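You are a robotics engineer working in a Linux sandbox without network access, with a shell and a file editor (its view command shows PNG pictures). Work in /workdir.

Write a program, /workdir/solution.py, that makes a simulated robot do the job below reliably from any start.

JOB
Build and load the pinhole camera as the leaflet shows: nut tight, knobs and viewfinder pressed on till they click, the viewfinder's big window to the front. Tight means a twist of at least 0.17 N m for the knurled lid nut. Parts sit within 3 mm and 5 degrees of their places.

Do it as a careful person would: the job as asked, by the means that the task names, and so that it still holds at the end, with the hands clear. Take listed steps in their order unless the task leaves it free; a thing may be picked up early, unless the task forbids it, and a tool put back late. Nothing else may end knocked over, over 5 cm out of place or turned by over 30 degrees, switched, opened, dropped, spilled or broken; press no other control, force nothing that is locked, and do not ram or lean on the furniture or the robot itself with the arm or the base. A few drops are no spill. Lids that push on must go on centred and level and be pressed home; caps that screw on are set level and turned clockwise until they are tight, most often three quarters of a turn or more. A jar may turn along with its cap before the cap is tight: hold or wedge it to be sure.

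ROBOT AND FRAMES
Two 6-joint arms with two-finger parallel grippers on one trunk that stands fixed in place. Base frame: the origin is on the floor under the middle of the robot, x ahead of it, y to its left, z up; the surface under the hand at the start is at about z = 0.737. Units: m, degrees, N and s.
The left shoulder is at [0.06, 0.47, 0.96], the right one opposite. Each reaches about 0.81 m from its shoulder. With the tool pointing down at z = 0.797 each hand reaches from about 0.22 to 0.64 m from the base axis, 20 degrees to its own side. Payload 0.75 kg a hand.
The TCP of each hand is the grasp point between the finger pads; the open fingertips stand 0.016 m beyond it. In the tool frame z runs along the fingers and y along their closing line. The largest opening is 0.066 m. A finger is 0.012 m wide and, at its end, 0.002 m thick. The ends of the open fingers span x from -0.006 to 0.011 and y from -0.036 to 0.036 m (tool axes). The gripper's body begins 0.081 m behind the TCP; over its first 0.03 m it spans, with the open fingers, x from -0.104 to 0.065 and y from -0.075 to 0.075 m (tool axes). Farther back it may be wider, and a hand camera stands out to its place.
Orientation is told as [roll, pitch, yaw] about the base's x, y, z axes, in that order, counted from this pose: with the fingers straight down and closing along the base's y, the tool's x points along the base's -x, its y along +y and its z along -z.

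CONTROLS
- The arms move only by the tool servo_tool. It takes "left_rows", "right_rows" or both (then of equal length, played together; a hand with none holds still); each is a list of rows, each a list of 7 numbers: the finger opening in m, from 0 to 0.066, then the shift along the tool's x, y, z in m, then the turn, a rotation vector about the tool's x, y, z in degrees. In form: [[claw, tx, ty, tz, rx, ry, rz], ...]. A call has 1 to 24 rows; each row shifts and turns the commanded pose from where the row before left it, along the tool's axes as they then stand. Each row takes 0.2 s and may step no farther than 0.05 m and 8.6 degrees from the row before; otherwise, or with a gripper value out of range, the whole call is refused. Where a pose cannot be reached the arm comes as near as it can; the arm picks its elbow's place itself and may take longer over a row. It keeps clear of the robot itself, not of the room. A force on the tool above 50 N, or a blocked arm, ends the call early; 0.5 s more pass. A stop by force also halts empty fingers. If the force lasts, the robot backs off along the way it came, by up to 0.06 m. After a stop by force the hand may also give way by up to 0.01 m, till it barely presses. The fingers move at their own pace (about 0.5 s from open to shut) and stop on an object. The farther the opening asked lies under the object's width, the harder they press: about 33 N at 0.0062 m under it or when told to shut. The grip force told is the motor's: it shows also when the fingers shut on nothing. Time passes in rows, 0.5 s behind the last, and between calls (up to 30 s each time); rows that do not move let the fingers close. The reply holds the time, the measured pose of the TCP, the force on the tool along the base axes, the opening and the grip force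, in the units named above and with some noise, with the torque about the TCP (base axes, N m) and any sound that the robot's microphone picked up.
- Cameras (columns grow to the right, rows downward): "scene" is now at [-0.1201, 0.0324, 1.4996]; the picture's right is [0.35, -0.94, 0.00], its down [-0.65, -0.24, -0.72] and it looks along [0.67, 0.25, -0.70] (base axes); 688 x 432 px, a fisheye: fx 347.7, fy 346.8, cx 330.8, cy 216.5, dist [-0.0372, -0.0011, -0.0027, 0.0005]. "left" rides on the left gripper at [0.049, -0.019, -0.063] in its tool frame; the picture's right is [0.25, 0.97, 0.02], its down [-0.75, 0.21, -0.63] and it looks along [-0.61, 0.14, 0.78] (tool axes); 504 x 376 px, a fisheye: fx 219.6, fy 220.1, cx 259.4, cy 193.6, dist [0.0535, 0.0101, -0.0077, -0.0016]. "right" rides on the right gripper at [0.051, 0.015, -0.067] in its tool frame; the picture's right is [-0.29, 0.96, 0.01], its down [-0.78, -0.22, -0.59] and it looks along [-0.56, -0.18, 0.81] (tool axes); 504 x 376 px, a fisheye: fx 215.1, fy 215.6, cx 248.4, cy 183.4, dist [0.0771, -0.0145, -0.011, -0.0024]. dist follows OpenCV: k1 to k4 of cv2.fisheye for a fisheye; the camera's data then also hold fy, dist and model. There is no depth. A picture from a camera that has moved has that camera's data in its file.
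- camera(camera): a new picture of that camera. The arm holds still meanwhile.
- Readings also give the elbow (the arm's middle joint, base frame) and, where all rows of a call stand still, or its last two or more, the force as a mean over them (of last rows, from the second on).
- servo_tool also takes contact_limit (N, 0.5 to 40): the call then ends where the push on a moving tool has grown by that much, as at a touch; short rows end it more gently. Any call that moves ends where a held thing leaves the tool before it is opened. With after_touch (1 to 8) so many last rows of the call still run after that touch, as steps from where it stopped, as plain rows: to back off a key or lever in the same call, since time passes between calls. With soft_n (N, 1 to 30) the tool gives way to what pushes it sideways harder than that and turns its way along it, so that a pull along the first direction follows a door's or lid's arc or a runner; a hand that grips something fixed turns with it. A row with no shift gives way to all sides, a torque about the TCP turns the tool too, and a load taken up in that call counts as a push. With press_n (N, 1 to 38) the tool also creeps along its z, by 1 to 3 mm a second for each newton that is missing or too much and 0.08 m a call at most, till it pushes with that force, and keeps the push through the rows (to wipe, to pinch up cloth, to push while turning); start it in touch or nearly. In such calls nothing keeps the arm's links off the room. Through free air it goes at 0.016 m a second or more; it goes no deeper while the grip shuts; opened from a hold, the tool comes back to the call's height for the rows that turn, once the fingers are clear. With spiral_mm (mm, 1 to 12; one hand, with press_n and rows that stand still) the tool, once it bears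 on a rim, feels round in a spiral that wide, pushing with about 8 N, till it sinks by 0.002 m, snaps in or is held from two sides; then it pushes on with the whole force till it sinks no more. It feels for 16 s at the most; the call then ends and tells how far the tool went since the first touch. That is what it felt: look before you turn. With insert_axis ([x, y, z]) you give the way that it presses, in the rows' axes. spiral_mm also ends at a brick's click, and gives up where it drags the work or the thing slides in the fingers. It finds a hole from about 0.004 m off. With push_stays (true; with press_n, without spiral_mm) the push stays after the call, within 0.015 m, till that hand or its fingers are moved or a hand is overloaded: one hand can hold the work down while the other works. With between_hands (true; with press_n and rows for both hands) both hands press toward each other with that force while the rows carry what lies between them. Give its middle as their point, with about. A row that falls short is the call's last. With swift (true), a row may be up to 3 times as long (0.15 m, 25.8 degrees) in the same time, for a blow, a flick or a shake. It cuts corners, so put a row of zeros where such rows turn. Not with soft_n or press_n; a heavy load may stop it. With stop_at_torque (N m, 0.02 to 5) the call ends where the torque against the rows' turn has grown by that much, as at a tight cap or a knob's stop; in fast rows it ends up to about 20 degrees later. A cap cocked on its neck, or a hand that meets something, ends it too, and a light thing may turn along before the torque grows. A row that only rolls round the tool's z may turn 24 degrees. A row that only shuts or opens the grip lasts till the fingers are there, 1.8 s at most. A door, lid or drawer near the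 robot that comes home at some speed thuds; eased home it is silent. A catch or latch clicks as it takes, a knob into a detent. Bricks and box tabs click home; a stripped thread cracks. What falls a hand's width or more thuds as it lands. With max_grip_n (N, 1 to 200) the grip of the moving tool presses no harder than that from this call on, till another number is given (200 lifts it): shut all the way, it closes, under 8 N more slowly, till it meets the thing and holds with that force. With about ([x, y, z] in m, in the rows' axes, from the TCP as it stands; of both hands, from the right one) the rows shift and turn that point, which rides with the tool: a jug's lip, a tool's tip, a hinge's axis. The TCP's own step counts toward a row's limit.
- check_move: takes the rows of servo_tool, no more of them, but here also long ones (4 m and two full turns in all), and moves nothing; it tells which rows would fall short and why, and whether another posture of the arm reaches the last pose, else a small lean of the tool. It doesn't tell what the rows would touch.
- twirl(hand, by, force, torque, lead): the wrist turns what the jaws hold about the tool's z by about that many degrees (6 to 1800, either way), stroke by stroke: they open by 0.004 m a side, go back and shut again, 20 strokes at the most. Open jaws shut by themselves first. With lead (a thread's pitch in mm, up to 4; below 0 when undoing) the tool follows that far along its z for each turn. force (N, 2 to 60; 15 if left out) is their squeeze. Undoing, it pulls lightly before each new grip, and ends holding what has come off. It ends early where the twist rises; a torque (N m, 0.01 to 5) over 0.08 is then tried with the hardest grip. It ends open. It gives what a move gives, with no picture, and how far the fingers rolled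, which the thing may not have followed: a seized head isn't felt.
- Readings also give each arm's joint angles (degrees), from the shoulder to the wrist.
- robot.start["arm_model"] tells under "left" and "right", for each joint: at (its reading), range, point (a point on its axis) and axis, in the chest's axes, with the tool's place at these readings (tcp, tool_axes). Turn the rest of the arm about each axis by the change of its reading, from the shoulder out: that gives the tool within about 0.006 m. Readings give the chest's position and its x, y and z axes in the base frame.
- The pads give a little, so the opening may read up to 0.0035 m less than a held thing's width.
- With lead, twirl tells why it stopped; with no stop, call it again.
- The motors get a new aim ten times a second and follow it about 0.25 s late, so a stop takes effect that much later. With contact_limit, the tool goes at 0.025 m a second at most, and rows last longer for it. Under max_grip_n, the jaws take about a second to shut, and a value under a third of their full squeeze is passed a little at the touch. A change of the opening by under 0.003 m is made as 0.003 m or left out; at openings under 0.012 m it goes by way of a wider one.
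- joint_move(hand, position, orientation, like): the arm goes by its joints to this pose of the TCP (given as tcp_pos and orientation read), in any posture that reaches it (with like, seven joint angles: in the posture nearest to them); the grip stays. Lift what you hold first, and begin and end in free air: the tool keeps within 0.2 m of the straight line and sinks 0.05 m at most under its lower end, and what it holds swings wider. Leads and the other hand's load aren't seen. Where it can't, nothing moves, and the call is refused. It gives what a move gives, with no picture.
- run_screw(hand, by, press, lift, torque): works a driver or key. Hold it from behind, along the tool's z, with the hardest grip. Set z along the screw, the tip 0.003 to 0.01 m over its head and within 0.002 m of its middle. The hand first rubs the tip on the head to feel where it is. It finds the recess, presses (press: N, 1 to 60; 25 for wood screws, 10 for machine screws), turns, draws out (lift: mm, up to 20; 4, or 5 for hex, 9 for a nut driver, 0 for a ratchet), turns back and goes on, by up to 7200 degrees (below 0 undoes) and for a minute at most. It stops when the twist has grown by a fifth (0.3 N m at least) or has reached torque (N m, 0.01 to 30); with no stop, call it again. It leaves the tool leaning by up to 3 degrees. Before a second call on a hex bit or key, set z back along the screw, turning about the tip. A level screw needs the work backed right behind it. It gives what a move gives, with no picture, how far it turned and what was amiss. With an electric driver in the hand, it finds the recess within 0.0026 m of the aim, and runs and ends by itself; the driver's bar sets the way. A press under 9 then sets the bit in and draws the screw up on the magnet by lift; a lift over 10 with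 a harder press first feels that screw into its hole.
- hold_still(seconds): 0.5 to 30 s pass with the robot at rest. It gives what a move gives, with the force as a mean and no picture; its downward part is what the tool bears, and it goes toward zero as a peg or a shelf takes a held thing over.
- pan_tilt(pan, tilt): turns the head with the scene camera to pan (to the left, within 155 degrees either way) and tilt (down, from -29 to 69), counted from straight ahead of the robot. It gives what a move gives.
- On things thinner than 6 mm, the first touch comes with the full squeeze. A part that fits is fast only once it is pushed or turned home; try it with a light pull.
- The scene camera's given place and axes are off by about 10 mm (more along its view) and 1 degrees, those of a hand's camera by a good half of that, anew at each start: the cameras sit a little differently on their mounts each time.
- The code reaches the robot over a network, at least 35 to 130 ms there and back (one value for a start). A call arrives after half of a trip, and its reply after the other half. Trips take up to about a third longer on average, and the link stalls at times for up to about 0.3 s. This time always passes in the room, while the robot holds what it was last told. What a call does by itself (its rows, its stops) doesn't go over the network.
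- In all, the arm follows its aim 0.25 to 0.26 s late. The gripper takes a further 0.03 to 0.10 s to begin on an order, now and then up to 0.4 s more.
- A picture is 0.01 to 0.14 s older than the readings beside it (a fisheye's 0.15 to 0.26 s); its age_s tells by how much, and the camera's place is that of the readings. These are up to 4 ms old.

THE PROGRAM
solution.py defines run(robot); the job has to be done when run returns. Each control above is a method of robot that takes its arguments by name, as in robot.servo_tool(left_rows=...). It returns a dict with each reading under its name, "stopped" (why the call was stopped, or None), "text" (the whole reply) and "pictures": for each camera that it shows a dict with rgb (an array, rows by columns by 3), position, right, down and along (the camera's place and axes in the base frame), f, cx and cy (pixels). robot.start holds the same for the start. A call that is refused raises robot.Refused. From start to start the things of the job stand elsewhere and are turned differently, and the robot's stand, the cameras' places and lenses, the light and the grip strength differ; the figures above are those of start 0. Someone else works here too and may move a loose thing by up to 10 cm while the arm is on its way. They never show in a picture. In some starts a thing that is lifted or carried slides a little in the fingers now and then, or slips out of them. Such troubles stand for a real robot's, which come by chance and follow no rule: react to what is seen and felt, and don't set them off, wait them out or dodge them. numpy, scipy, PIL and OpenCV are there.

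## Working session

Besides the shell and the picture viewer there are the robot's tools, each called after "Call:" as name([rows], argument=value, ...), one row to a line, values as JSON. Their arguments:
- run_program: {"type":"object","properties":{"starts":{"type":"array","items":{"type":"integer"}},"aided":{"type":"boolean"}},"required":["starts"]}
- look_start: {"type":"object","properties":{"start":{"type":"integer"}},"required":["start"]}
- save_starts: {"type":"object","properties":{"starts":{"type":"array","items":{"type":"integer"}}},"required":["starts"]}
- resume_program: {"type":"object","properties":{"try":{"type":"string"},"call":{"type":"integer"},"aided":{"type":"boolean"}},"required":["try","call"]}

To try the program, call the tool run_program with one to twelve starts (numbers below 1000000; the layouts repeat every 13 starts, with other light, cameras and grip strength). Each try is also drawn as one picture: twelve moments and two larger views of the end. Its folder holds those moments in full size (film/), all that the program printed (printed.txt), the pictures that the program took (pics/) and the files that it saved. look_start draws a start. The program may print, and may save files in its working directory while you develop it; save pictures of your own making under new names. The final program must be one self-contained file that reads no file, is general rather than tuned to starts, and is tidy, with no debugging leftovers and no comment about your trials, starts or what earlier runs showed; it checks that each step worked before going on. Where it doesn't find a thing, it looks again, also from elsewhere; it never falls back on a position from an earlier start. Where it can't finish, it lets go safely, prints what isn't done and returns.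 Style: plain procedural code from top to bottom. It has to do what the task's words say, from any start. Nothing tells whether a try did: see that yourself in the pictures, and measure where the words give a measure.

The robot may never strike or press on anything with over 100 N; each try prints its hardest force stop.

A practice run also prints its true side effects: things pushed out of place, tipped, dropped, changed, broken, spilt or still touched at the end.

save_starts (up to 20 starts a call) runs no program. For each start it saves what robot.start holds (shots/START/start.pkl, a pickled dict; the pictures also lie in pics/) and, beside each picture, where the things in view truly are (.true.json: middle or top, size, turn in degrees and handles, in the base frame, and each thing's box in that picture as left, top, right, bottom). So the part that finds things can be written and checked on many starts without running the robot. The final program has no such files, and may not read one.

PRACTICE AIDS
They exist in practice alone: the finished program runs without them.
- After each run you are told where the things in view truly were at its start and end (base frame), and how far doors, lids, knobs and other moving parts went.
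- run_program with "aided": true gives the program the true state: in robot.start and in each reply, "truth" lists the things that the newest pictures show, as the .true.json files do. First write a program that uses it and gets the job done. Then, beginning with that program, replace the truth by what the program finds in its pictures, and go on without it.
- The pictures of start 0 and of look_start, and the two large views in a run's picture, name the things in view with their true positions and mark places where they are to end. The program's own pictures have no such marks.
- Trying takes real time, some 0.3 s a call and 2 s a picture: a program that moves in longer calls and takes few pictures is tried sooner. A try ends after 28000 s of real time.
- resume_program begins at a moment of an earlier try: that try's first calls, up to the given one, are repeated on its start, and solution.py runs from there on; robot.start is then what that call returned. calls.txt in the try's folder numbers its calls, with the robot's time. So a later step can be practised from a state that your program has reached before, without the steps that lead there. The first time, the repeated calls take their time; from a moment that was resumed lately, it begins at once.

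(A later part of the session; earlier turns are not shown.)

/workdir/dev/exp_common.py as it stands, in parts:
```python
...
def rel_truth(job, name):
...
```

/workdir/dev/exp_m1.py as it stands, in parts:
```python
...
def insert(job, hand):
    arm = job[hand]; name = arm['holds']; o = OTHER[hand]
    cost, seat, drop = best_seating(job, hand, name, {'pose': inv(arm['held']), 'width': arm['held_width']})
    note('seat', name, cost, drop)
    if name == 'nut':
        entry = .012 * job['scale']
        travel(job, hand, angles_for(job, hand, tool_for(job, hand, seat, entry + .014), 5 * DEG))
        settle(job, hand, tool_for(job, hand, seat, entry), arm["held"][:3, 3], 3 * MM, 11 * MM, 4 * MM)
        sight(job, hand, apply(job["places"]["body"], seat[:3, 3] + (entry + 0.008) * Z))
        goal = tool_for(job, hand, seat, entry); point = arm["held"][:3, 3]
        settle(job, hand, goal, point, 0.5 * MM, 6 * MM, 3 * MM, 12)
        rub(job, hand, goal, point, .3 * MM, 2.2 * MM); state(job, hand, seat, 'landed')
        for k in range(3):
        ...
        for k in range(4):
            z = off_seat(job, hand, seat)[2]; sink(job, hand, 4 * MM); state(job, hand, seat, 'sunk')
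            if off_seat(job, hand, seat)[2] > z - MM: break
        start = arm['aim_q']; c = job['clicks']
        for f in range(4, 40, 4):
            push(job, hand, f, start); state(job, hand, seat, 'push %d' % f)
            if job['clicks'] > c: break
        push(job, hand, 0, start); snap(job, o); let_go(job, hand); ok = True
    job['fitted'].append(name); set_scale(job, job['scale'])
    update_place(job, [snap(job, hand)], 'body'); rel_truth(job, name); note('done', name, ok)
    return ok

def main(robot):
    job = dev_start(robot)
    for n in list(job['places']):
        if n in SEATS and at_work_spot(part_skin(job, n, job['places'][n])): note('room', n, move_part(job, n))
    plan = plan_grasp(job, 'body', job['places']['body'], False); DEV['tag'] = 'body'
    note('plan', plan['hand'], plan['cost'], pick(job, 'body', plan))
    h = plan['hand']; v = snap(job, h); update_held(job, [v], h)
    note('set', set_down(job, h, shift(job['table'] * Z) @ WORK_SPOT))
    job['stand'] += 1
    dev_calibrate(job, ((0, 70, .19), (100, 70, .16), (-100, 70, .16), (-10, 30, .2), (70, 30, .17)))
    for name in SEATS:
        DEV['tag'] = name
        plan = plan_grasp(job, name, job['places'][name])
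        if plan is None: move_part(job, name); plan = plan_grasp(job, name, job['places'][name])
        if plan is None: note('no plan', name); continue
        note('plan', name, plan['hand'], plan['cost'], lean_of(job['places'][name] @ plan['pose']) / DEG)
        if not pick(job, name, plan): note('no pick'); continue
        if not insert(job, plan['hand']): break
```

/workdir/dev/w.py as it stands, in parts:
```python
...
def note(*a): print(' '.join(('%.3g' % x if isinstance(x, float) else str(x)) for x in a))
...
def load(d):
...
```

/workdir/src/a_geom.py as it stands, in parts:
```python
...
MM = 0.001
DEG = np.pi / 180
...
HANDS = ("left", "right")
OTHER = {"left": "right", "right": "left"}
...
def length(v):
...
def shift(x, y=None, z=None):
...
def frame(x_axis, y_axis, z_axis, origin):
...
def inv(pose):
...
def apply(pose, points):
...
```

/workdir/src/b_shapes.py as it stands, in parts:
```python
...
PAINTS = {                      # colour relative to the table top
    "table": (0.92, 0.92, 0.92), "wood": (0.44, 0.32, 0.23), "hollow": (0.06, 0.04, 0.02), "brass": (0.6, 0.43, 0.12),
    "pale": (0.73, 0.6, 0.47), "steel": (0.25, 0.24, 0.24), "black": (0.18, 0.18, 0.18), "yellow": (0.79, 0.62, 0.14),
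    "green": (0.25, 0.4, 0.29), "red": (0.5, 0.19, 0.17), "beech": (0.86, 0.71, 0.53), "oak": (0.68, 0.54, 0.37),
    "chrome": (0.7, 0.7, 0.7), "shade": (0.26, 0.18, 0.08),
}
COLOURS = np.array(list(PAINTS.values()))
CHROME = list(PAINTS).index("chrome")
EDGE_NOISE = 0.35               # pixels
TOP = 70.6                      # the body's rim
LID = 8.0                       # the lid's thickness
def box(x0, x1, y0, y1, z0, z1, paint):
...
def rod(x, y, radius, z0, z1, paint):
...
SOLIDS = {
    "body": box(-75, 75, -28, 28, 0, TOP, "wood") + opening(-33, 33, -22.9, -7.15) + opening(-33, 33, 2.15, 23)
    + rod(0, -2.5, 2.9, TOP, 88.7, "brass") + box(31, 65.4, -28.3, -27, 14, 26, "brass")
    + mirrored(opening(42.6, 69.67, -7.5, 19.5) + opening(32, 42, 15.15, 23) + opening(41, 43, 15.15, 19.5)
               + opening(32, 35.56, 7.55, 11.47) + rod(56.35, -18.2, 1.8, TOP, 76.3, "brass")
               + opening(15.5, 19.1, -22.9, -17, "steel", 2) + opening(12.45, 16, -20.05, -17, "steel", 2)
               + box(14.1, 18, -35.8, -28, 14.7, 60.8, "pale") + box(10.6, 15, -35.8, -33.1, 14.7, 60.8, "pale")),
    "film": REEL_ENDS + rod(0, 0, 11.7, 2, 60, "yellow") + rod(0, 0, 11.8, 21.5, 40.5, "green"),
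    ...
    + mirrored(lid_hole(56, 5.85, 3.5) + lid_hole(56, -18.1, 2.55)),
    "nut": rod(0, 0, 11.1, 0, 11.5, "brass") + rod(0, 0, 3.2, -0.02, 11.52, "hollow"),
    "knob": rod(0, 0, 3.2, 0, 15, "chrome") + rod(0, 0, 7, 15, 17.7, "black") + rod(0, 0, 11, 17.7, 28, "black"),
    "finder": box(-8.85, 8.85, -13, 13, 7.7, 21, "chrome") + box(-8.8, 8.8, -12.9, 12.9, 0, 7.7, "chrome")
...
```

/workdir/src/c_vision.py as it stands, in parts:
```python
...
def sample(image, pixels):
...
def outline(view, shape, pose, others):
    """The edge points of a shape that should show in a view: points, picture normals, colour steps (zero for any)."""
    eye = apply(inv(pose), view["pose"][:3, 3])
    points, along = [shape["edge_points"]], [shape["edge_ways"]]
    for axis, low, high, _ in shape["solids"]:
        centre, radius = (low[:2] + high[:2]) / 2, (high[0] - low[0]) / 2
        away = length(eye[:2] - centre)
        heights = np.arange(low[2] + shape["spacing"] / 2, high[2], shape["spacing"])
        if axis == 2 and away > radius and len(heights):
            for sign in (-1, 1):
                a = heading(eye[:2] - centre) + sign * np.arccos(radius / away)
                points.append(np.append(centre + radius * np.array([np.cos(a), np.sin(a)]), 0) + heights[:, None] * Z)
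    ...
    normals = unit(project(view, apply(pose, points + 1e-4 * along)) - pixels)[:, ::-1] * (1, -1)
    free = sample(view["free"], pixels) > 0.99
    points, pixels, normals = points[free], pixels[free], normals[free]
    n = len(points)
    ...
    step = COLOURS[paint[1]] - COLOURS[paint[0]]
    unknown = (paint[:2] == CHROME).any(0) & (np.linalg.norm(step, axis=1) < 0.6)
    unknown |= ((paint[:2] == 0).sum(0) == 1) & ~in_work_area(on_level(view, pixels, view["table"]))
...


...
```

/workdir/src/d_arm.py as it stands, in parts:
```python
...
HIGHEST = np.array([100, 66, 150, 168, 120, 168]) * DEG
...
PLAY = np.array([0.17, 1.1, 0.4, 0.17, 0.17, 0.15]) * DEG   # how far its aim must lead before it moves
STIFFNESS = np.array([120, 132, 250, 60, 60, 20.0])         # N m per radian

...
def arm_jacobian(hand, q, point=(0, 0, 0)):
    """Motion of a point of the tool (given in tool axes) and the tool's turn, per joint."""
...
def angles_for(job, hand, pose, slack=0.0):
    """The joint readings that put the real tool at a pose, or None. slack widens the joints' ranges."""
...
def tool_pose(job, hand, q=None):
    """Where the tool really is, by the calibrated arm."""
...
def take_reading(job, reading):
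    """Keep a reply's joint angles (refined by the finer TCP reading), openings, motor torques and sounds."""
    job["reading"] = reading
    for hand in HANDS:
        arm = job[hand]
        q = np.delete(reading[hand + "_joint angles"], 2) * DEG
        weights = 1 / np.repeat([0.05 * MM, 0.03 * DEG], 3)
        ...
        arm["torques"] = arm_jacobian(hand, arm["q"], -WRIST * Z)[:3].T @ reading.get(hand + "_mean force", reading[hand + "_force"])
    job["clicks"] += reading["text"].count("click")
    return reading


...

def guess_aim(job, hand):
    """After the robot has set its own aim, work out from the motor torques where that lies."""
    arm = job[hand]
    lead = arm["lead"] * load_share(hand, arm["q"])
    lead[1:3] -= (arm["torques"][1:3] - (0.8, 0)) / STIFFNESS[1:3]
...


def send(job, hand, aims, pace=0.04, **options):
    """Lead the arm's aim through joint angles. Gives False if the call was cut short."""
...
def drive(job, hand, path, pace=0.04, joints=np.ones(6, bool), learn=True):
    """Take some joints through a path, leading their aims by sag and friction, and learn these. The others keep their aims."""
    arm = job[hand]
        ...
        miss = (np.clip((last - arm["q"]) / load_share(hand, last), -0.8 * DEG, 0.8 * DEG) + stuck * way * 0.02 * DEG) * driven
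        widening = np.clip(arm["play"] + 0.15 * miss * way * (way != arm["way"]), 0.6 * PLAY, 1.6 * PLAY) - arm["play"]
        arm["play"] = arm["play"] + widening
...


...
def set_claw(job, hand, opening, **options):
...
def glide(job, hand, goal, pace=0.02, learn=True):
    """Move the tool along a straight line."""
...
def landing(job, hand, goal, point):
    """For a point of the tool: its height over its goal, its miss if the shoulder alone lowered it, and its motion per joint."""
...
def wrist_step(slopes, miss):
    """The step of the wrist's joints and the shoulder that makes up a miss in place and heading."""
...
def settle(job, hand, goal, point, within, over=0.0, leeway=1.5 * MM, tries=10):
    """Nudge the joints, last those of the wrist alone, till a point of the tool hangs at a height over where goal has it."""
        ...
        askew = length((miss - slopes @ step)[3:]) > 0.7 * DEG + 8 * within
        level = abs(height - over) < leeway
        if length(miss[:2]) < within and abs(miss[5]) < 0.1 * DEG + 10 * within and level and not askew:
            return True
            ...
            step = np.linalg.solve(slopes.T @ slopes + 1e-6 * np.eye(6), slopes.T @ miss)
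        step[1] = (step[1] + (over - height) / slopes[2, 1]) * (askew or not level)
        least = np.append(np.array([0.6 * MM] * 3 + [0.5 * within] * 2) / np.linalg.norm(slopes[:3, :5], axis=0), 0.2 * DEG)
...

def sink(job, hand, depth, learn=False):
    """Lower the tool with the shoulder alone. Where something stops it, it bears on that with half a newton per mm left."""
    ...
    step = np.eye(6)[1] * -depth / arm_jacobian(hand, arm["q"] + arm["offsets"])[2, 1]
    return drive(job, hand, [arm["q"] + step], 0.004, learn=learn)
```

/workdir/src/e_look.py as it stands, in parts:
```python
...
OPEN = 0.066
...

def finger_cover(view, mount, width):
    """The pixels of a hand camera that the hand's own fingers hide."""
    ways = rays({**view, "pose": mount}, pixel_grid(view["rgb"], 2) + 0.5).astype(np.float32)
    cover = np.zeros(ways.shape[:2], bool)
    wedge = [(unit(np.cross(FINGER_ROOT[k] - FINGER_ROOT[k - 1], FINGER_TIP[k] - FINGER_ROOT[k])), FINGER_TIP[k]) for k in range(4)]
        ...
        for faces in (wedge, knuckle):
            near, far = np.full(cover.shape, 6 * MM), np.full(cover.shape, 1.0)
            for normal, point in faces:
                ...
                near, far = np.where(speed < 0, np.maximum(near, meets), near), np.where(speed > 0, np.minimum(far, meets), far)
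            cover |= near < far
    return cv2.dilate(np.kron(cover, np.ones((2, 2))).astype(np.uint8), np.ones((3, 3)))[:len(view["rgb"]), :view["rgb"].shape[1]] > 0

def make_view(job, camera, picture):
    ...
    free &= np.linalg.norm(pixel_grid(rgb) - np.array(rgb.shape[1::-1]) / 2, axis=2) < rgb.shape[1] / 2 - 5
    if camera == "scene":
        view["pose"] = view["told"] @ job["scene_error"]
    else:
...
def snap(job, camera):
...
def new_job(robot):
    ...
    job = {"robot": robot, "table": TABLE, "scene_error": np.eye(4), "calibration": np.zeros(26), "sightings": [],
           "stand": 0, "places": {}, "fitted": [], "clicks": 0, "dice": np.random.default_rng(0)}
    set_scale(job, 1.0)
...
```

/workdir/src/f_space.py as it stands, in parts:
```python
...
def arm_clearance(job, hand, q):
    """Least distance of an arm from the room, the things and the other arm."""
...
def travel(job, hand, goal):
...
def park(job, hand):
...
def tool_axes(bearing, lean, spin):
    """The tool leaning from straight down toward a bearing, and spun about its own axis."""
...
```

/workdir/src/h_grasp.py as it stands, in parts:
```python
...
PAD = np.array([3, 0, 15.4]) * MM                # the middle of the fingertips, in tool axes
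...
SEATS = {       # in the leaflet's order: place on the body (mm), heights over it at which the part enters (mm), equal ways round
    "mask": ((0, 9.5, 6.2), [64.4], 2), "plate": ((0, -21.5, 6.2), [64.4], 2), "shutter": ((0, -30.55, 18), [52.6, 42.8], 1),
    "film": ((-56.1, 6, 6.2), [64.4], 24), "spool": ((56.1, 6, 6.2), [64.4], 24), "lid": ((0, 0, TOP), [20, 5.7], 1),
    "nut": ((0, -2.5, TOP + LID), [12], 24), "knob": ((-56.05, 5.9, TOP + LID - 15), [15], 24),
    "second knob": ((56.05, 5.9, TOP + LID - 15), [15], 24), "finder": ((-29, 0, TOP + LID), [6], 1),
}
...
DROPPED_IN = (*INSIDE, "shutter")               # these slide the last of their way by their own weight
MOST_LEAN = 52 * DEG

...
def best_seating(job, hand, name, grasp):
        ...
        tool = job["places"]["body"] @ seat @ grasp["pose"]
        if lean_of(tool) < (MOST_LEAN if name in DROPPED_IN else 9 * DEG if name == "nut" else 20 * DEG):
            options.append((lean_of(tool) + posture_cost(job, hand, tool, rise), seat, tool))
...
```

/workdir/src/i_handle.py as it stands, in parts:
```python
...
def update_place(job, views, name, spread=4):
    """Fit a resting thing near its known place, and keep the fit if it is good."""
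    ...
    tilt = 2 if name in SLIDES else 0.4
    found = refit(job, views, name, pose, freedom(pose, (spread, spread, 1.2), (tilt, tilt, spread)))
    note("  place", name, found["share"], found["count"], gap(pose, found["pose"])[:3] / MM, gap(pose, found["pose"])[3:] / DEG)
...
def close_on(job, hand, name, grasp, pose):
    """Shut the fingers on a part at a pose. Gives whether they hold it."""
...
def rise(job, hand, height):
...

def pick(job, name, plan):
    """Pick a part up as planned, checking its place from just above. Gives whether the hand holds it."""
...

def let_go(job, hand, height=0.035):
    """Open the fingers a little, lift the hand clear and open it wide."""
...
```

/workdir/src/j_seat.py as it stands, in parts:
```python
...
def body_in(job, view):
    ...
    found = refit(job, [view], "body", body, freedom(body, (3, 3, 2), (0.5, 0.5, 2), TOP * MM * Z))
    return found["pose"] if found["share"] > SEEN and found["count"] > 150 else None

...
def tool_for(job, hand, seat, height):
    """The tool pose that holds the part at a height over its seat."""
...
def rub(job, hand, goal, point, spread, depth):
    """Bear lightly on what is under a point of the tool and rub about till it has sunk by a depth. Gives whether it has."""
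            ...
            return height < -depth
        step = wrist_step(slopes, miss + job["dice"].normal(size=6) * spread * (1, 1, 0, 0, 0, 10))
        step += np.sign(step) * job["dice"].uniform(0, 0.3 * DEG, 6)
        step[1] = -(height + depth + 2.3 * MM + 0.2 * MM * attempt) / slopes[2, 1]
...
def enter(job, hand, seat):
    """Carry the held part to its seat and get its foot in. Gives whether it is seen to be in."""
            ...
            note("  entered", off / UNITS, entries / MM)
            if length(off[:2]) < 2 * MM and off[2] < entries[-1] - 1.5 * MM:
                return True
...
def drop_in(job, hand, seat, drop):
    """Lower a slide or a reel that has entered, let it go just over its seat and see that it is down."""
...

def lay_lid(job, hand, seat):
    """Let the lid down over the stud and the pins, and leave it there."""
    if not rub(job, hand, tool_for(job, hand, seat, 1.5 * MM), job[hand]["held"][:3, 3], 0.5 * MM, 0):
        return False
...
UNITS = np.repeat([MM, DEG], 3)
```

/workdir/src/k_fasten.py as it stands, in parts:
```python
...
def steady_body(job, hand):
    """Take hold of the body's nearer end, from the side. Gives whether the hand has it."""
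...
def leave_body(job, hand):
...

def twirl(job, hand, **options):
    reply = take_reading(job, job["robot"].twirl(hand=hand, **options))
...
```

```bash
cd /workdir && python3 - <<'E'
exec(open('/workdir/dev/w.py').read())
for r in('019_5','019_1'):
    D=load(r);print([(n,c['left_grip_width']) for n,nm,kw,c in D['calls'] if nm=='servo_tool' and c['left_grip_width']<.0012][::4])
E
python3 - <<'E'
def sub(f,*pairs):
    s=open(f).read()
    for a,b in zip(pairs[::2],pairs[1::2]):
        assert a in s,(f,a); s=s.replace(a,b)
    open(f,'w').write(s)
def between(f,a,b,new):
    s=open(f).read();i=s.index(a);j=s.index(b,i) if b else len(s);open(f,'w').write(s[:i]+new+s[j:])
import inspect
open('/workdir/dev/ed.py','w').write('''import os;os.chdir('/workdir')
def sub(f,*pairs):
    s=open(f).read()
    for a,b in zip(pairs[::2],pairs[1::2]):
        assert a in s,(f,a); s=s.replace(a,b)
    open(f,'w').write(s)
def between(f,a,b,new):
    s=open(f).read();i=s.index(a);j=s.index(b,i) if b else len(s);open(f,'w').write(s[:i]+new+s[j:])
''')
sub('src/b_shapes.py','TOP = 70.6 ','TOP = 72.0 ','box(-75, 75, -28, 28, 0, TOP, "wood")','box(-75, 75, -28, 28, 1.4, TOP, "wood")','TOP, 88.7,','TOP, 90.1,','-27, 14, 26,','-27, 15.4, 27.4,',
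 'TOP, 76.3,','TOP, 77.7,','14.7, 60.8','16.1, 62.2','rod(0, 0, 11.1, 0, 11.5, "brass") + rod(0, 0, 3.2, -0.02, 11.52, "hollow")','rod(0, 0, 10.85, 0, 11, "polished") + rod(0, 0, 3.2, -0.02, 11.02, "hollow")',
 'rod(0, 0, 11, 17.7','rod(0, 0, 10.85, 17.7','"shade": (0.26, 0.18, 0.08),','"polished": (0.55, 0.38, 0.1), "shade": (0.26, 0.18, 0.08),',
 'CHROME = list(PAINTS).index("chrome")','MIRRORS = [list(PAINTS).index(paint) for paint in ("chrome", "polished")]')
sub('src/c_vision.py','(paint[:2] == CHROME).any(0) & (np.linalg.norm(step, axis=1) < 0.6)','np.isin(paint[:2], MIRRORS).any(0) & (np.linalg.norm(step, axis=1) < 0.7) | np.isfinite(fingers[free])',
 '''    free = sample(view["free"], pixels) > 0.99
''','''    fingers = ndimage.map_coordinates(view["fingers"], pixels.T[::-1], order=0, cval=np.inf)
    free = (sample(view["free"], pixels) > 0.99) & (fingers > np.linalg.norm(points - eye, axis=1) + 3 * MM)
''')
sub('src/e_look.py','''def finger_cover(view, mount, width):
    """The pixels of a hand camera that the hand's own fingers hide."""''','''def finger_depth(view, mount, width):
    """How far away a hand's fingers are at each pixel (inf beside them), for a camera at a pose in the tool's frame."""''',
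 'cover = np.zeros(ways.shape[:2], bool)','depth = np.full(ways.shape[:2], np.inf)','np.full(cover.shape, 6 * MM), np.full(cover.shape, 1.0)','np.full(depth.shape, 6 * MM), np.full(depth.shape, 1.0)',
 'cover |= near < far','depth = np.where(near < far, np.minimum(near, depth), depth)',
 '''cv2.dilate(np.kron(cover, np.ones((2, 2))).astype(np.uint8), np.ones((3, 3)))[:len(view["rgb"]), :view["rgb"].shape[1]] > 0''','''ndimage.minimum_filter(np.kron(depth, np.ones((2, 2))), 3)[:len(view["rgb"]), :view["rgb"].shape[1]]''',
 '''            for hand in HANDS:
                free &= ~finger_cover(view, inv(tool_pose(job, hand)) @ view["pose"], job[hand]["width"])
''','''            free &= np.isinf(finger_depth(view, arm["mount"], arm["width"]))
            view["fingers"] = finger_depth(view, inv(tool_pose(job, OTHER[camera])) @ view["pose"], job[OTHER[camera]]["width"])
''','''    if camera == "scene":
''','''    view["fingers"] = np.full(free.shape, np.inf)
    if camera == "scene":
''','"clicks": 0','"sounds": []')
sub('src/h_grasp.py','(0, 9.5, 6.2), [64.4]','(0, 9.5, 6), [66]','(0, -21.5, 6.2), [64.4]','(0, -21.5, 6), [66]','(0, -30.55, 18), [52.6, 42.8]','(0, -30.55, 20), [52, 42]','6, 6.2), [64.4]','6, 6), [66]','[20, 5.7]','[19, 5.7]','[12], 24','[11], 24',
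 'MOST_LEAN if name in DROPPED_IN else 9 * DEG if name == "nut" else 20 * DEG','20 * DEG if name in PRESSED_ON else MOST_LEAN','MOST_LEAN = ','PRESSED_ON = ("knob", "second knob", "finder")\nMOST_LEAN = ')
sub('src/d_arm.py','''    job["clicks"] += reading["text"].count("click")
''','''    job["sounds"] += [reading["heard"]] if "heard" in reading else []
''','''def guess_aim(job, hand):
    """After the robot has set its own aim, work out from the motor torques where that lies."""
    arm = job[hand]
''','''def find_aim(job, hand):
    """After the robot has set its own aim, work out from the motor torques where that lies."""
    arm = job[hand]
    take_reading(job, job["robot"].servo_tool(**{hand + "_rows": [[arm["claw"], 0, 0, 0, 0, 0, 0]] * 5}))
''','guess_aim','find_aim','''        widening = np.clip(arm["play"] + 0.15 * miss * way * (way != arm["way"]), 0.6 * PLAY, 1.6 * PLAY) - arm["play"]''',
'''        turned_round = (way != arm["way"]) & (np.abs(last - before) > 0.6 * DEG)
        widening = np.clip(arm["play"] + 0.15 * miss * way * turned_round, 0.4 * PLAY, 1.6 * PLAY) - arm["play"]''',
'''        level = abs(height - over) < leeway
''','''        level = abs(height - over) < leeway and (over == 0 or job[hand]["way"][1] > 0)
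        lift = over - height if over == 0 else over + 1.5 * leeway - height if height < over - 0.5 * leeway else min(over - height, -MM)
''','(step[1] + (over - height) / slopes[2, 1])','(step[1] + lift / slopes[2, 1])','[arm["q"] + step], 0.004, learn=learn)','[arm["q"] + step], 0.004, step != 0, False)','def sink(job, hand, depth, learn=False)','def sink(job, hand, depth)',
'STIFFNESS = np.array([120, 132,','STIFFNESS = np.array([120, 150,')
sub('src/e_look.py','guess_aim','find_aim')
between('src/i_handle.py','def pick(','def let_go(','''def look_down_on(job, hand, name, above):
    """Go to a posture over a part and fit its place to two pictures, taken with the hand turned differently."""
    views = []
    for spin in sorted((80 * DEG, -80 * DEG, 50 * DEG, -50 * DEG), key=lambda spin: (-abs(spin), abs(above[5] + spin))):
        turned = above + np.eye(6)[5] * spin
        if abs(turned[5]) < HIGHEST[5] and arm_clearance(job, hand, turned) > 8 * MM and travel(job, hand, turned):
            views.append(snap(job, hand))
            break
    return travel(job, hand, above) and update_place(job, views + [snap(job, hand)], name)


def pick(job, name, plan):
    """Pick a part up as planned, checking its place from just above. Gives whether the hand holds it."""
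    hand = plan["hand"]
    park(job, OTHER[hand])
    if not look_down_on(job, hand, name, angles_for(job, hand, shift(0.03 * Z) @ job["places"][name] @ plan["pose"])):
        return False
    pose = job["places"][name]
    goal = pose @ plan["pose"]
    set_claw(job, hand, plan["opening"])
    glide(job, hand, shift(0.018 * Z) @ goal, 0.008)
    settle(job, hand, shift(0.018 * Z) @ goal, PAD, 1.2 * MM, 0, 3 * MM, 5)
    glide(job, hand, shift(2 * MM * Z) @ goal, 0.005)
    settle(job, hand, goal, PAD, 1.2 * MM, 0, 1.1 * MM, 6)
    taken = close_on(job, hand, name, plan, pose)
    if not taken:
        set_claw(job, hand, plan["opening"])
    rise(job, hand, 0.012 if name == "body" else 0.03)
    return taken


''')
sub('src/i_handle.py','(spread, spread, 1.2)','(spread, spread, 1.5 * len(views))')
sub('src/j_seat.py','found["count"] > 150','found["count"] * found["share"] > 70',
 '''        step = wrist_step(slopes, miss + job["dice"].normal(size=6) * spread * (1, 1, 0, 0, 0, 10))
        step += np.sign(step) * job["dice"].uniform(0, 0.3 * DEG, 6)''','''        step = wrist_step(slopes, miss + job["dice"].uniform(-1.7, 1.7, 6) * spread * (1 + attempt / 10) * (1, 1, 0, 0, 0, 20))
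        step += np.sign(step) * job["dice"].uniform(0.1 * DEG, 0.35 * DEG, 6)''',
 'if length(off[:2]) < 2 * MM and off[2] < entries[-1] - 1.5 * MM:','if length(off[:2]) < 4 * MM and length(off[3:5]) < 5 * DEG and off[2] < entries[-1] - min(3.5 * MM, 0.3 * entries[-1]):',
 '''def lay_lid(job, hand, seat):
    """Let the lid down over the stud and the pins, and leave it there."""
    if not rub(job, hand, tool_for(job, hand, seat, 1.5 * MM)''','''def lay_on(job, hand, seat, height):
    """Let a part that has entered down to less than a height over its seat, and leave it there."""
    if not rub(job, hand, tool_for(job, hand, seat, height)''')
between('src/k_fasten.py','def twirl(',None,'''def tighten_nut(job):
    """Hold the body with one hand and screw the nut down with the other. Gives whether it is tight."""
    hand, helper = "right", "left"
    arm = job[hand]
    on_stud = shift(np.array(SEATS["nut"][0]) * job["scale"] * MM + (PAD[2] + 4.5 * MM) * Z) @ tool_axes(0, 0, 90 * DEG)
    park(job, helper)
    if not look_down_on(job, hand, "body", angles_for(job, hand, shift(0.03 * Z) @ job["places"]["body"] @ on_stud)):
        return False
    if not steady_body(job, helper):
        return False
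    update_place(job, [snap(job, hand)], "body")
    goal = job["places"]["body"] @ on_stud
    set_claw(job, hand, 0.033)
    glide(job, hand, shift(0.012 * Z) @ goal, 0.006)
    for _ in range(5):
        settle(job, hand, goal, PAD * Z, 0.6 * MM, 0, 1.2 * MM, 14)
        note("  nut", landing(job, hand, goal, PAD * Z)[0] / MM, landing(job, hand, goal, PAD * Z)[1] / UNITS)
        reply = take_reading(job, job["robot"].twirl(hand=hand, by=360, force=15, torque=0.25))
        arm["claw"] = 0.033
        find_aim(job, hand)
        note("  twirl", reply["stopped"], landing(job, hand, goal, PAD * Z)[0] / MM, landing(job, hand, goal, PAD * Z)[1] / UNITS, snap(job, hand) and rel_truth(job, "nut"))
        glide(job, hand, goal, 0.006)
    rise(job, hand, 0.03)
    set_claw(job, hand, OPEN)
    leave_body(job, helper)
    return True


def press(job, hand):
    """Push straight down with the fingertips, harder and harder, till something snaps. Gives whether it did."""
    arm = job[hand]
    start, heard = arm["aim_q"], len(job["sounds"])
    lead = -arm_jacobian(hand, arm["q"] + arm["offsets"], PAD)[2] / STIFFNESS
    for force in range(3, 46, 3):
        went = send(job, hand, [start + lead * force] * 3, 0.006)
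        snapped = any(word in sound for sound in job["sounds"][heard:] for word in ("snap", "click"))
        note("   press", force, job["reading"].get(hand + "_mean force"), apply(inv(job["places"]["body"]) @ tool_pose(job, hand), PAD) / MM)
        if snapped or not went or job["reading"][hand + "_mean force"][2] > 41:
            break
    drive(job, hand, [arm["q"]], 0.01, learn=False)
    return snapped


def press_on(job, hand, seat):
    """Press a knob or the viewfinder that has entered home, and let it go. Gives whether it clicked."""
    rub(job, hand, tool_for(job, hand, seat, 3 * MM), job[hand]["held"][:3, 3], 0.4 * MM, 0)
    snapped = press(job, hand)
    let_go(job, hand)
    return snapped
''')
between('dev/exp_m1.py',"    if name == 'nut':","    job['fitted']",'''    if not enter(job, hand, seat): return False
    elif name in DROPPED_IN: ok = drop_in(job, hand, seat, drop)
    elif name == 'lid': ok = lay_on(job, hand, seat, 1.5 * MM)
    elif name == 'nut': ok = lay_on(job, hand, seat, 5 * MM) and tighten_nut(job)
    else: ok = press_on(job, hand, seat)
''')
sub('dev/exp_m1.py','for name in SEATS:','for name in list(SEATS)[3:]:')
E
python3 build.py dev/exp_common.py dev/exp_m1.py
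```

```text
[(125, 0.0), (129, 0.0), (133, 0.0), (148, 0.0008), (152, 0.0008), (158, 0.0008), (162, 0.0008), (168, 0.0008), (176, 0.0), (227, 0.0), (231, 0.0)]
[(204, 0.0), (208, 0.0), (232, 0.0008), (236, 0.0008), (242, 0.0008), (246, 0.0008), (250, 0.0008), (255, 0.0008), (260, 0.0008), (268, 0.0), (340, 0.0), (344, 0.0)]
1618 lines
```

Call:
run_program(starts=[1,5], aided=true)

```text
start 1: the program ran to its end; ended at 1229 s after 507 calls; force stops 1, the hardest at 50 N; side effects: none; picture: runs/020_start1/film.png
truly, at the start (base frame, m): pinhole camera body middle [0.374, 0.069, 0.785], turned -111.0 degrees; film roll middle [0.61, 0.034, 0.771], turned -104.0 degrees; empty spool middle [0.424, -0.004, 0.771], turned 93.0 degrees; frame mask middle [0.632, 0.28, 0.776], turned 83.0 degrees; pinhole plate middle [0.586, 0.286, 0.776], turned -97.0 degrees; shutter slide middle [0.542, 0.292, 0.778], turned -98.0 degrees; camera lid middle [0.652, -0.403, 0.747], turned -11.0 degrees; winding knob middle [0.577, -0.236, 0.758], turned 46.0 degrees; winding knob middle [0.569, -0.28, 0.758], turned 76.0 degrees; viewfinder middle [0.578, 0.203, 0.75], turned -105.0 degrees; slide holder middle [0.588, 0.286, 0.748], turned -97.0 degrees; knob holder middle [0.573, -0.258, 0.749], turned -100.0 degrees
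truly, at the end (base frame, m): pinhole camera body middle [0.323, -0.006, 0.785], turned -75.0 degrees; film roll middle [0.317, 0.051, 0.777], turned -13.0 degrees; frame mask middle [0.632, 0.28, 0.776], turned 83.0 degrees; pinhole plate middle [0.586, 0.286, 0.776], turned -97.0 degrees; shutter slide middle [0.542, 0.292, 0.778], turned -98.0 degrees; camera lid middle [0.326, -0.005, 0.819], turned -75.0 degrees; knurled lid nut middle [0.324, -0.006, 0.827], turned 139.0 degrees; viewfinder middle [0.319, 0.024, 0.83], turned -73.0 degrees; slide holder middle [0.588, 0.286, 0.748], turned -97.0 degrees; knob holder middle [0.592, -0.249, 0.749], turned -99.0 degrees

start 5: the program ran to its end; ended at 925 s after 458 calls; force stops 0; side effects: none; picture: runs/020_start5/film.png
truly, at the start (base frame, m): pinhole camera body middle [0.56, 0.027, 0.785], turned -1.0 degrees; film roll middle [0.657, 0.125, 0.771], turned 71.0 degrees; empty spool middle [0.416, 0.112, 0.771], turned -15.0 degrees; frame mask middle [0.572, 0.314, 0.776], turned -120.0 degrees; pinhole plate middle [0.536, 0.335, 0.776], turned -120.0 degrees; shutter slide middle [0.5, 0.356, 0.778], turned 60.0 degrees; camera lid middle [0.6, -0.241, 0.748], turned -105.0 degrees; knurled lid nut middle [0.548, -0.058, 0.747], turned 126.0 degrees; winding knob middle [0.468, -0.189, 0.758], turned 21.0 degrees; winding knob middle [0.485, -0.228, 0.758], turned -78.0 degrees; viewfinder middle [0.542, 0.122, 0.751], turned 15.0 degrees; knob holder middle [0.476, -0.209, 0.75], turned -67.0 degrees; slide holder middle [0.535, 0.336, 0.749], turned -120.0 degrees
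truly, at the end (base frame, m): pinhole camera body middle [0.327, -0.007, 0.785], turned -74.0 degrees; camera lid middle [0.33, -0.006, 0.817], turned -74.0 degrees; winding knob middle [0.321, 0.048, 0.818], turned -30.0 degrees; winding knob middle [0.351, -0.056, 0.818], turned -132.0 degrees; viewfinder middle [0.322, 0.021, 0.829], turned -73.0 degrees; knob holder middle [0.477, -0.209, 0.75], turned -67.0 degrees; slide holder middle [0.535, 0.336, 0.749], turned -120.0 degrees
```

```bash
cd /workdir && for s in 1 5; do ./n 020_$s 0 '' ' (rub|hover|lower|place body|seat) ' | sed -n '/plan nut/,$p' | cut -c1-200 | head -70; done
```

```text
262 plan nut right 0.977 15
269 place nut 0.743 278 [0.6 0.3 -0.1] [-0.2 -0.2 -0.1]
277 closed nut 20.9 21.9 [1.5 -0.2 -1]
287 sight 3 0.723 [-2.5 -0.4 -0.7 -1.9 -0.6 0.1] body [-0.1 0.1 -0.4]
310 sight 3 0.721 [0.8 0.3 -0.3 1.7 0.8 -0.1] body [0 -0.8 0.1]
310 entered [1.5 -0.1 7.8 0.8 -2.1 0.8] [11]
319 sight 3 0.716 [-0.3 0.1 0.3 -1.9 -0.9 0.1] body [-0.2 0.7 -0.1]
332 sight 3 0.721 [0 0.2 -0.3 1.9 0 -0.1] body [0.2 -1 0]
332 entered [1 -0.2 5.9 0 -1.2 -0.9] [11]
353 steady 50 0 55.9
370 nut 1.34 [-0.5 -0.7 0 0.5 -0.4 0.1]
371 REPLY twirl {'fingers rolled': 151.0, 'strokes': 3}
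373 TRUE nut [0.3 -3 89.6] yaw -38 tilt 0 foot 84 body [0.3 0 0.8] -75
373 twirl the force on the tool changed by as much as was asked; the commanded pose is now the measured one 0.312 [4.1 4.5 0 0.1 -0.7 132.9] None
377 nut 0.0433 [-0.3 0.4 0 0.1 -0.1 0.2]
378 REPLY twirl {'fingers rolled': 113.0, 'strokes': 5}
380 TRUE nut [0.3 -3 88.6] yaw 211 tilt 0 foot 83 body [0.3 0 0.8] -75
380 twirl the arm has no room for the strokes -3.74 [-1.7 2.3 0 -2.9 -2.3 133.3] None
385 nut -0.481 [0.2 -0.2 0 0.6 0.5 0]
386 REPLY twirl {'fingers rolled': 111.0, 'strokes': 3}
388 TRUE nut [-0.5 -1.8 88.6] yaw 93 tilt 0 foot 83 body [0.3 0 0.8] -75
388 twirl the force on the tool changed by as much as was asked; the commanded pose is now the measured one -3.89 [-4.3 -2.8 0 -1.5 0.3 132.4] None
392 nut -0.226 [-0.4 0.5 0 -0.2 0.4 -0.2]
393 REPLY twirl {'fingers rolled': 113.0, 'strokes': 5}
395 TRUE nut [0.3 -3 88.6] yaw -20 tilt 0 foot 83 body [0.3 0 0.8] -75
395 twirl the arm has no room for the strokes -3.97 [0.3 -0.5 0 -3.5 -3.5 133.2] None
403 nut -0.342 [-0.5 0 0 0 -0.4 -0.2]
404 REPLY twirl {'fingers rolled': 124.0, 'strokes': 4}
406 TRUE nut [0.3 -3 87.6] yaw 214 tilt 0 foot 82 body [0.3 0 0.8] -75
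406 twirl the force on the tool changed by as much as was asked; the commanded pose is now the measured one 9.77 [-0.1 7.4 0 2.2 -0.7 133.6] None
413 TRUE nut [0.3 -3 87.6] yaw 214 tilt 0 foot 82 body [0.3 0 0.8] -75
413 done nut True
413 plan knob right 0.385 7.5
419 place knob 0.988 168 [1.3 0.6 -1.4] [0.2 -0.1 0]
433 REPLY servo_tool {'stopped in row 3 (right hand)': 'the force on the tool passed its limit at 50 N (the readings are from after the stop); the commanded pose is now the measured one'}
436 closed knob 0 21.9 [-17 -21 0.7]
438 no pick
438 plan second knob right 0.0285 0
442 place second knob 0.18 101 [4.8 -1.7 -7] [0 0.1 0]
442 no pick
442 plan finder left 0.407 7.5
448 place finder 0.843 514 [1.3 0.9 -5.2] [0.7 0.3 -1.5]
454 closed finder 17.2 18 [-0.3 0.7 -0.3]
459 REPLY servo_tool {'right hand out of reach, approached as far as the arm can': "row 7 (row 7: the arm can't take that pose from this posture; short by 0.021 m and 2.0 degrees)"}
461 REPLY servo_tool {'right hand out of reach, approached as far as the arm can': 'row 1 (row 1: joint 5 at its end (1 is at the shoulder); short by 0.005 m and 1.0 degrees)'}
463 REPLY servo_tool {'right hand out of reach, approached as far as the arm can': 'row 1 (row 1: joint 5 at its end (1 is at the shoulder); short by 0.004 m and 1.0 degrees)'}
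468 REPLY servo_tool {'right hand out of reach, approached as far as the arm can': "row 2 (row 2: the arm would meet the robot's body; short by 0.023 m and 2.0 degrees)"}
472 sight 3 0.747 [0.5 -0.2 -0.3 0.3 -0.9 0.6] body [0.7 -1.4 0.1]
492 sight 3 0.657 [-0.2 0.4 0.5 0.3 -1.1 -0.4] body [-0.1 0.8 -0.7]
492 entered [-0.9 -0.3 0.3 -0.1 0.8 2.2] [6]
494 press 3 [7 -13.7 -0.9] [-29.9 0.2 88.2]
495 press 6 [4.5 -7.7 1.9] [-29.9 0.3 88.1]
496 press 9 [8.7 -15.2 7.7] [-30 0.3 88]
497 press 12 [1.4 -2.1 7.7] [-30.2 0.4 87.9]
498 press 15 [2.9 -5.9 11.6] [-30.1 0.3 87.9]
499 press 18 [6.9 -12.5 16.4] [-30.2 0.4 88]
500 press 21 [10.2 -17.1 23.8] [-30.2 0.4 87.8]
501 press 24 [3.9 -5.1 25.2] [-30.1 0.4 87.8]
502 REPLY servo_tool {'heard': 'snap'}
502 press 27 [2.2 -3.1 26.8] [-30 0.5 86.7]
507 TRUE finder [-30.1 -0.1 90.6] yaw 2 tilt 0 foot 81 body [0.3 0 0.8] -75
507 done finder True
507 cpu 36.6
304 plan nut right 1.28 22.5
311 place nut 0.028 285 [-3.2 4 2.1] [0 -0.1 0]
311 no pick
311 plan knob right 0.403 7.5
315 place knob 0.99 160 [-2.6 -1.6 -1] [0.3 0.1 0]
321 closed knob 19.6 21.2 [-0.6 0.2 -0.4]
331 sight 3 0.708 [-0.2 0.4 1.4 1.6 1.4 0] body [0.2 1.2 -0.3]
343 sight 3 0.835 [0.9 0.1 -1.3 -0.9 -1 0] body [-0.7 -1.4 0.6]
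343 entered [0.5 -0.2 7.4 -0.6 1 -0.5] [14.4]
345 press 3 [-3.2 -5.4 9.1] [-52.1 4.9 81.7]
346 press 6 [-1.1 -1.3 12.7] [-52.1 5 81.6]
347 press 9 [-9.1 -17.4 15.1] [-52 4.8 81.6]
348 press 12 [-8.8 -17.8 18.3] [-51.8 4.6 81.6]
349 press 15 [3.3 7 27.7] [-52.1 4.7 81.4]
350 REPLY servo_tool {'heard': 'snap'}
350 press 18 [4.9 10.8 29.5] [-52.5 4.7 80.7]
355 TRUE knob [-55.6 6.4 79.8] yaw 44 tilt 0 foot 64 body [0.3 0 0.8] -72
355 done knob True
355 plan second knob right 0.104 0
361 place second knob 0.991 168 [-2.5 -2.4 -1.4] [0 0.1 0]
367 closed second knob 19.6 21.2 [0.8 0.4 0.1]
377 sight 3 0.803 [-1.3 0.5 -1.4 -0.2 0.9 0] body [-0.6 0 -0.5]
390 sight 3 0.915 [0.7 -0.5 -0.2 0.6 -1.5 0] body [-1 -2 -0.5]
390 entered [-0.4 0 8.8 0.4 0.8 0.9] [14.4]
392 press 3 [-8.3 -11.1 7.1] [54.5 4.8 80.3]
393 press 6 [-5.6 -7.5 12.8] [54.5 4.9 80.2]
394 press 9 [-1.9 -2.7 17.9] [54.5 4.9 80.1]
395 press 12 [0.1 0.3 21.2] [54.4 5 80.1]
396 press 15 [3.1 5.8 26.1] [54.2 5 80]
397 REPLY servo_tool {'heard': 'snap'}
397 press 18 [-6.9 -9 26.4] [54.2 5 79.1]
402 TRUE second knob [267.3 91.2 52.8] yaw -4 tilt 0 foot 37 body [0.3 0 0.8] -74
402 done second knob True
402 plan finder left 0.861 7.5
407 place finder 0.743 574 [-0.5 -0.8 0.3] [0.3 0.6 -0.5]
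419 closed finder 24.6 25 [-0.9 -2 -2]
431 sight 3 0.769 [0.6 -1.2 -1.4 2.1 -1.2 -0.1] body [-2 1.3 -0.3]
446 sight 3 0.81 [-0.9 -0.5 1 -0.8 0.1 -0.3] body [0.8 -1 0.4]
446 entered [0.2 0.2 1.4 0 1 0.4] [5.8]
448 press 3 [3.4 -5.2 12.7] [-27.9 1.7 83.2]
449 press 6 [2.9 -3.9 15.2] [-27.9 1.6 83.2]
450 press 9 [-3.1 5.2 17.4] [-28.3 1.4 83]
451 press 12 [1.1 -1.8 22.7] [-28.3 1.3 83]
452 press 15 [-4.9 8.1 24.3] [-28.4 1.4 83]
453 REPLY servo_tool {'heard': 'snap'}
453 press 18 [0.6 -1.1 29.4] [-28.2 1.5 82.2]
458 TRUE finder [-29.4 -1 91.2] yaw 1 tilt 0 foot 77 body [0.3 0 0.8] -74
458 done finder True
458 cpu 33.3
```

```bash
cd /workdir && ls && wc -l src/*.py dev/*.py
```

```text
build.py
dev
lay.py
n
pics
runs
shots
solution.py
src
start0
    79 src/a_geom.py
    93 src/b_shapes.py
   163 src/c_vision.py
   219 src/d_arm.py
   183 src/e_look.py
   196 src/f_space.py
   138 src/h_grasp.py
   162 src/i_handle.py
   143 src/j_seat.py
    88 src/k_fasten.py
    99 dev/base0.py
     1 dev/blob.py
    15 dev/crop.py
     8 dev/ed.py
    56 dev/exp_collect.py
    49 dev/exp_common.py
    35 dev/exp_m1.py
    29 dev/exp_m2.py
    22 dev/gt.py
    56 dev/harness.py
     4 dev/mkres.py
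    13 dev/parts.py
    15 dev/plot.py
    13 dev/show.py
    15 dev/sv.py
    16 dev/tile.py
    89 dev/v.py
    55 dev/w.py
    13 dev/zv.py
  2067 total
```

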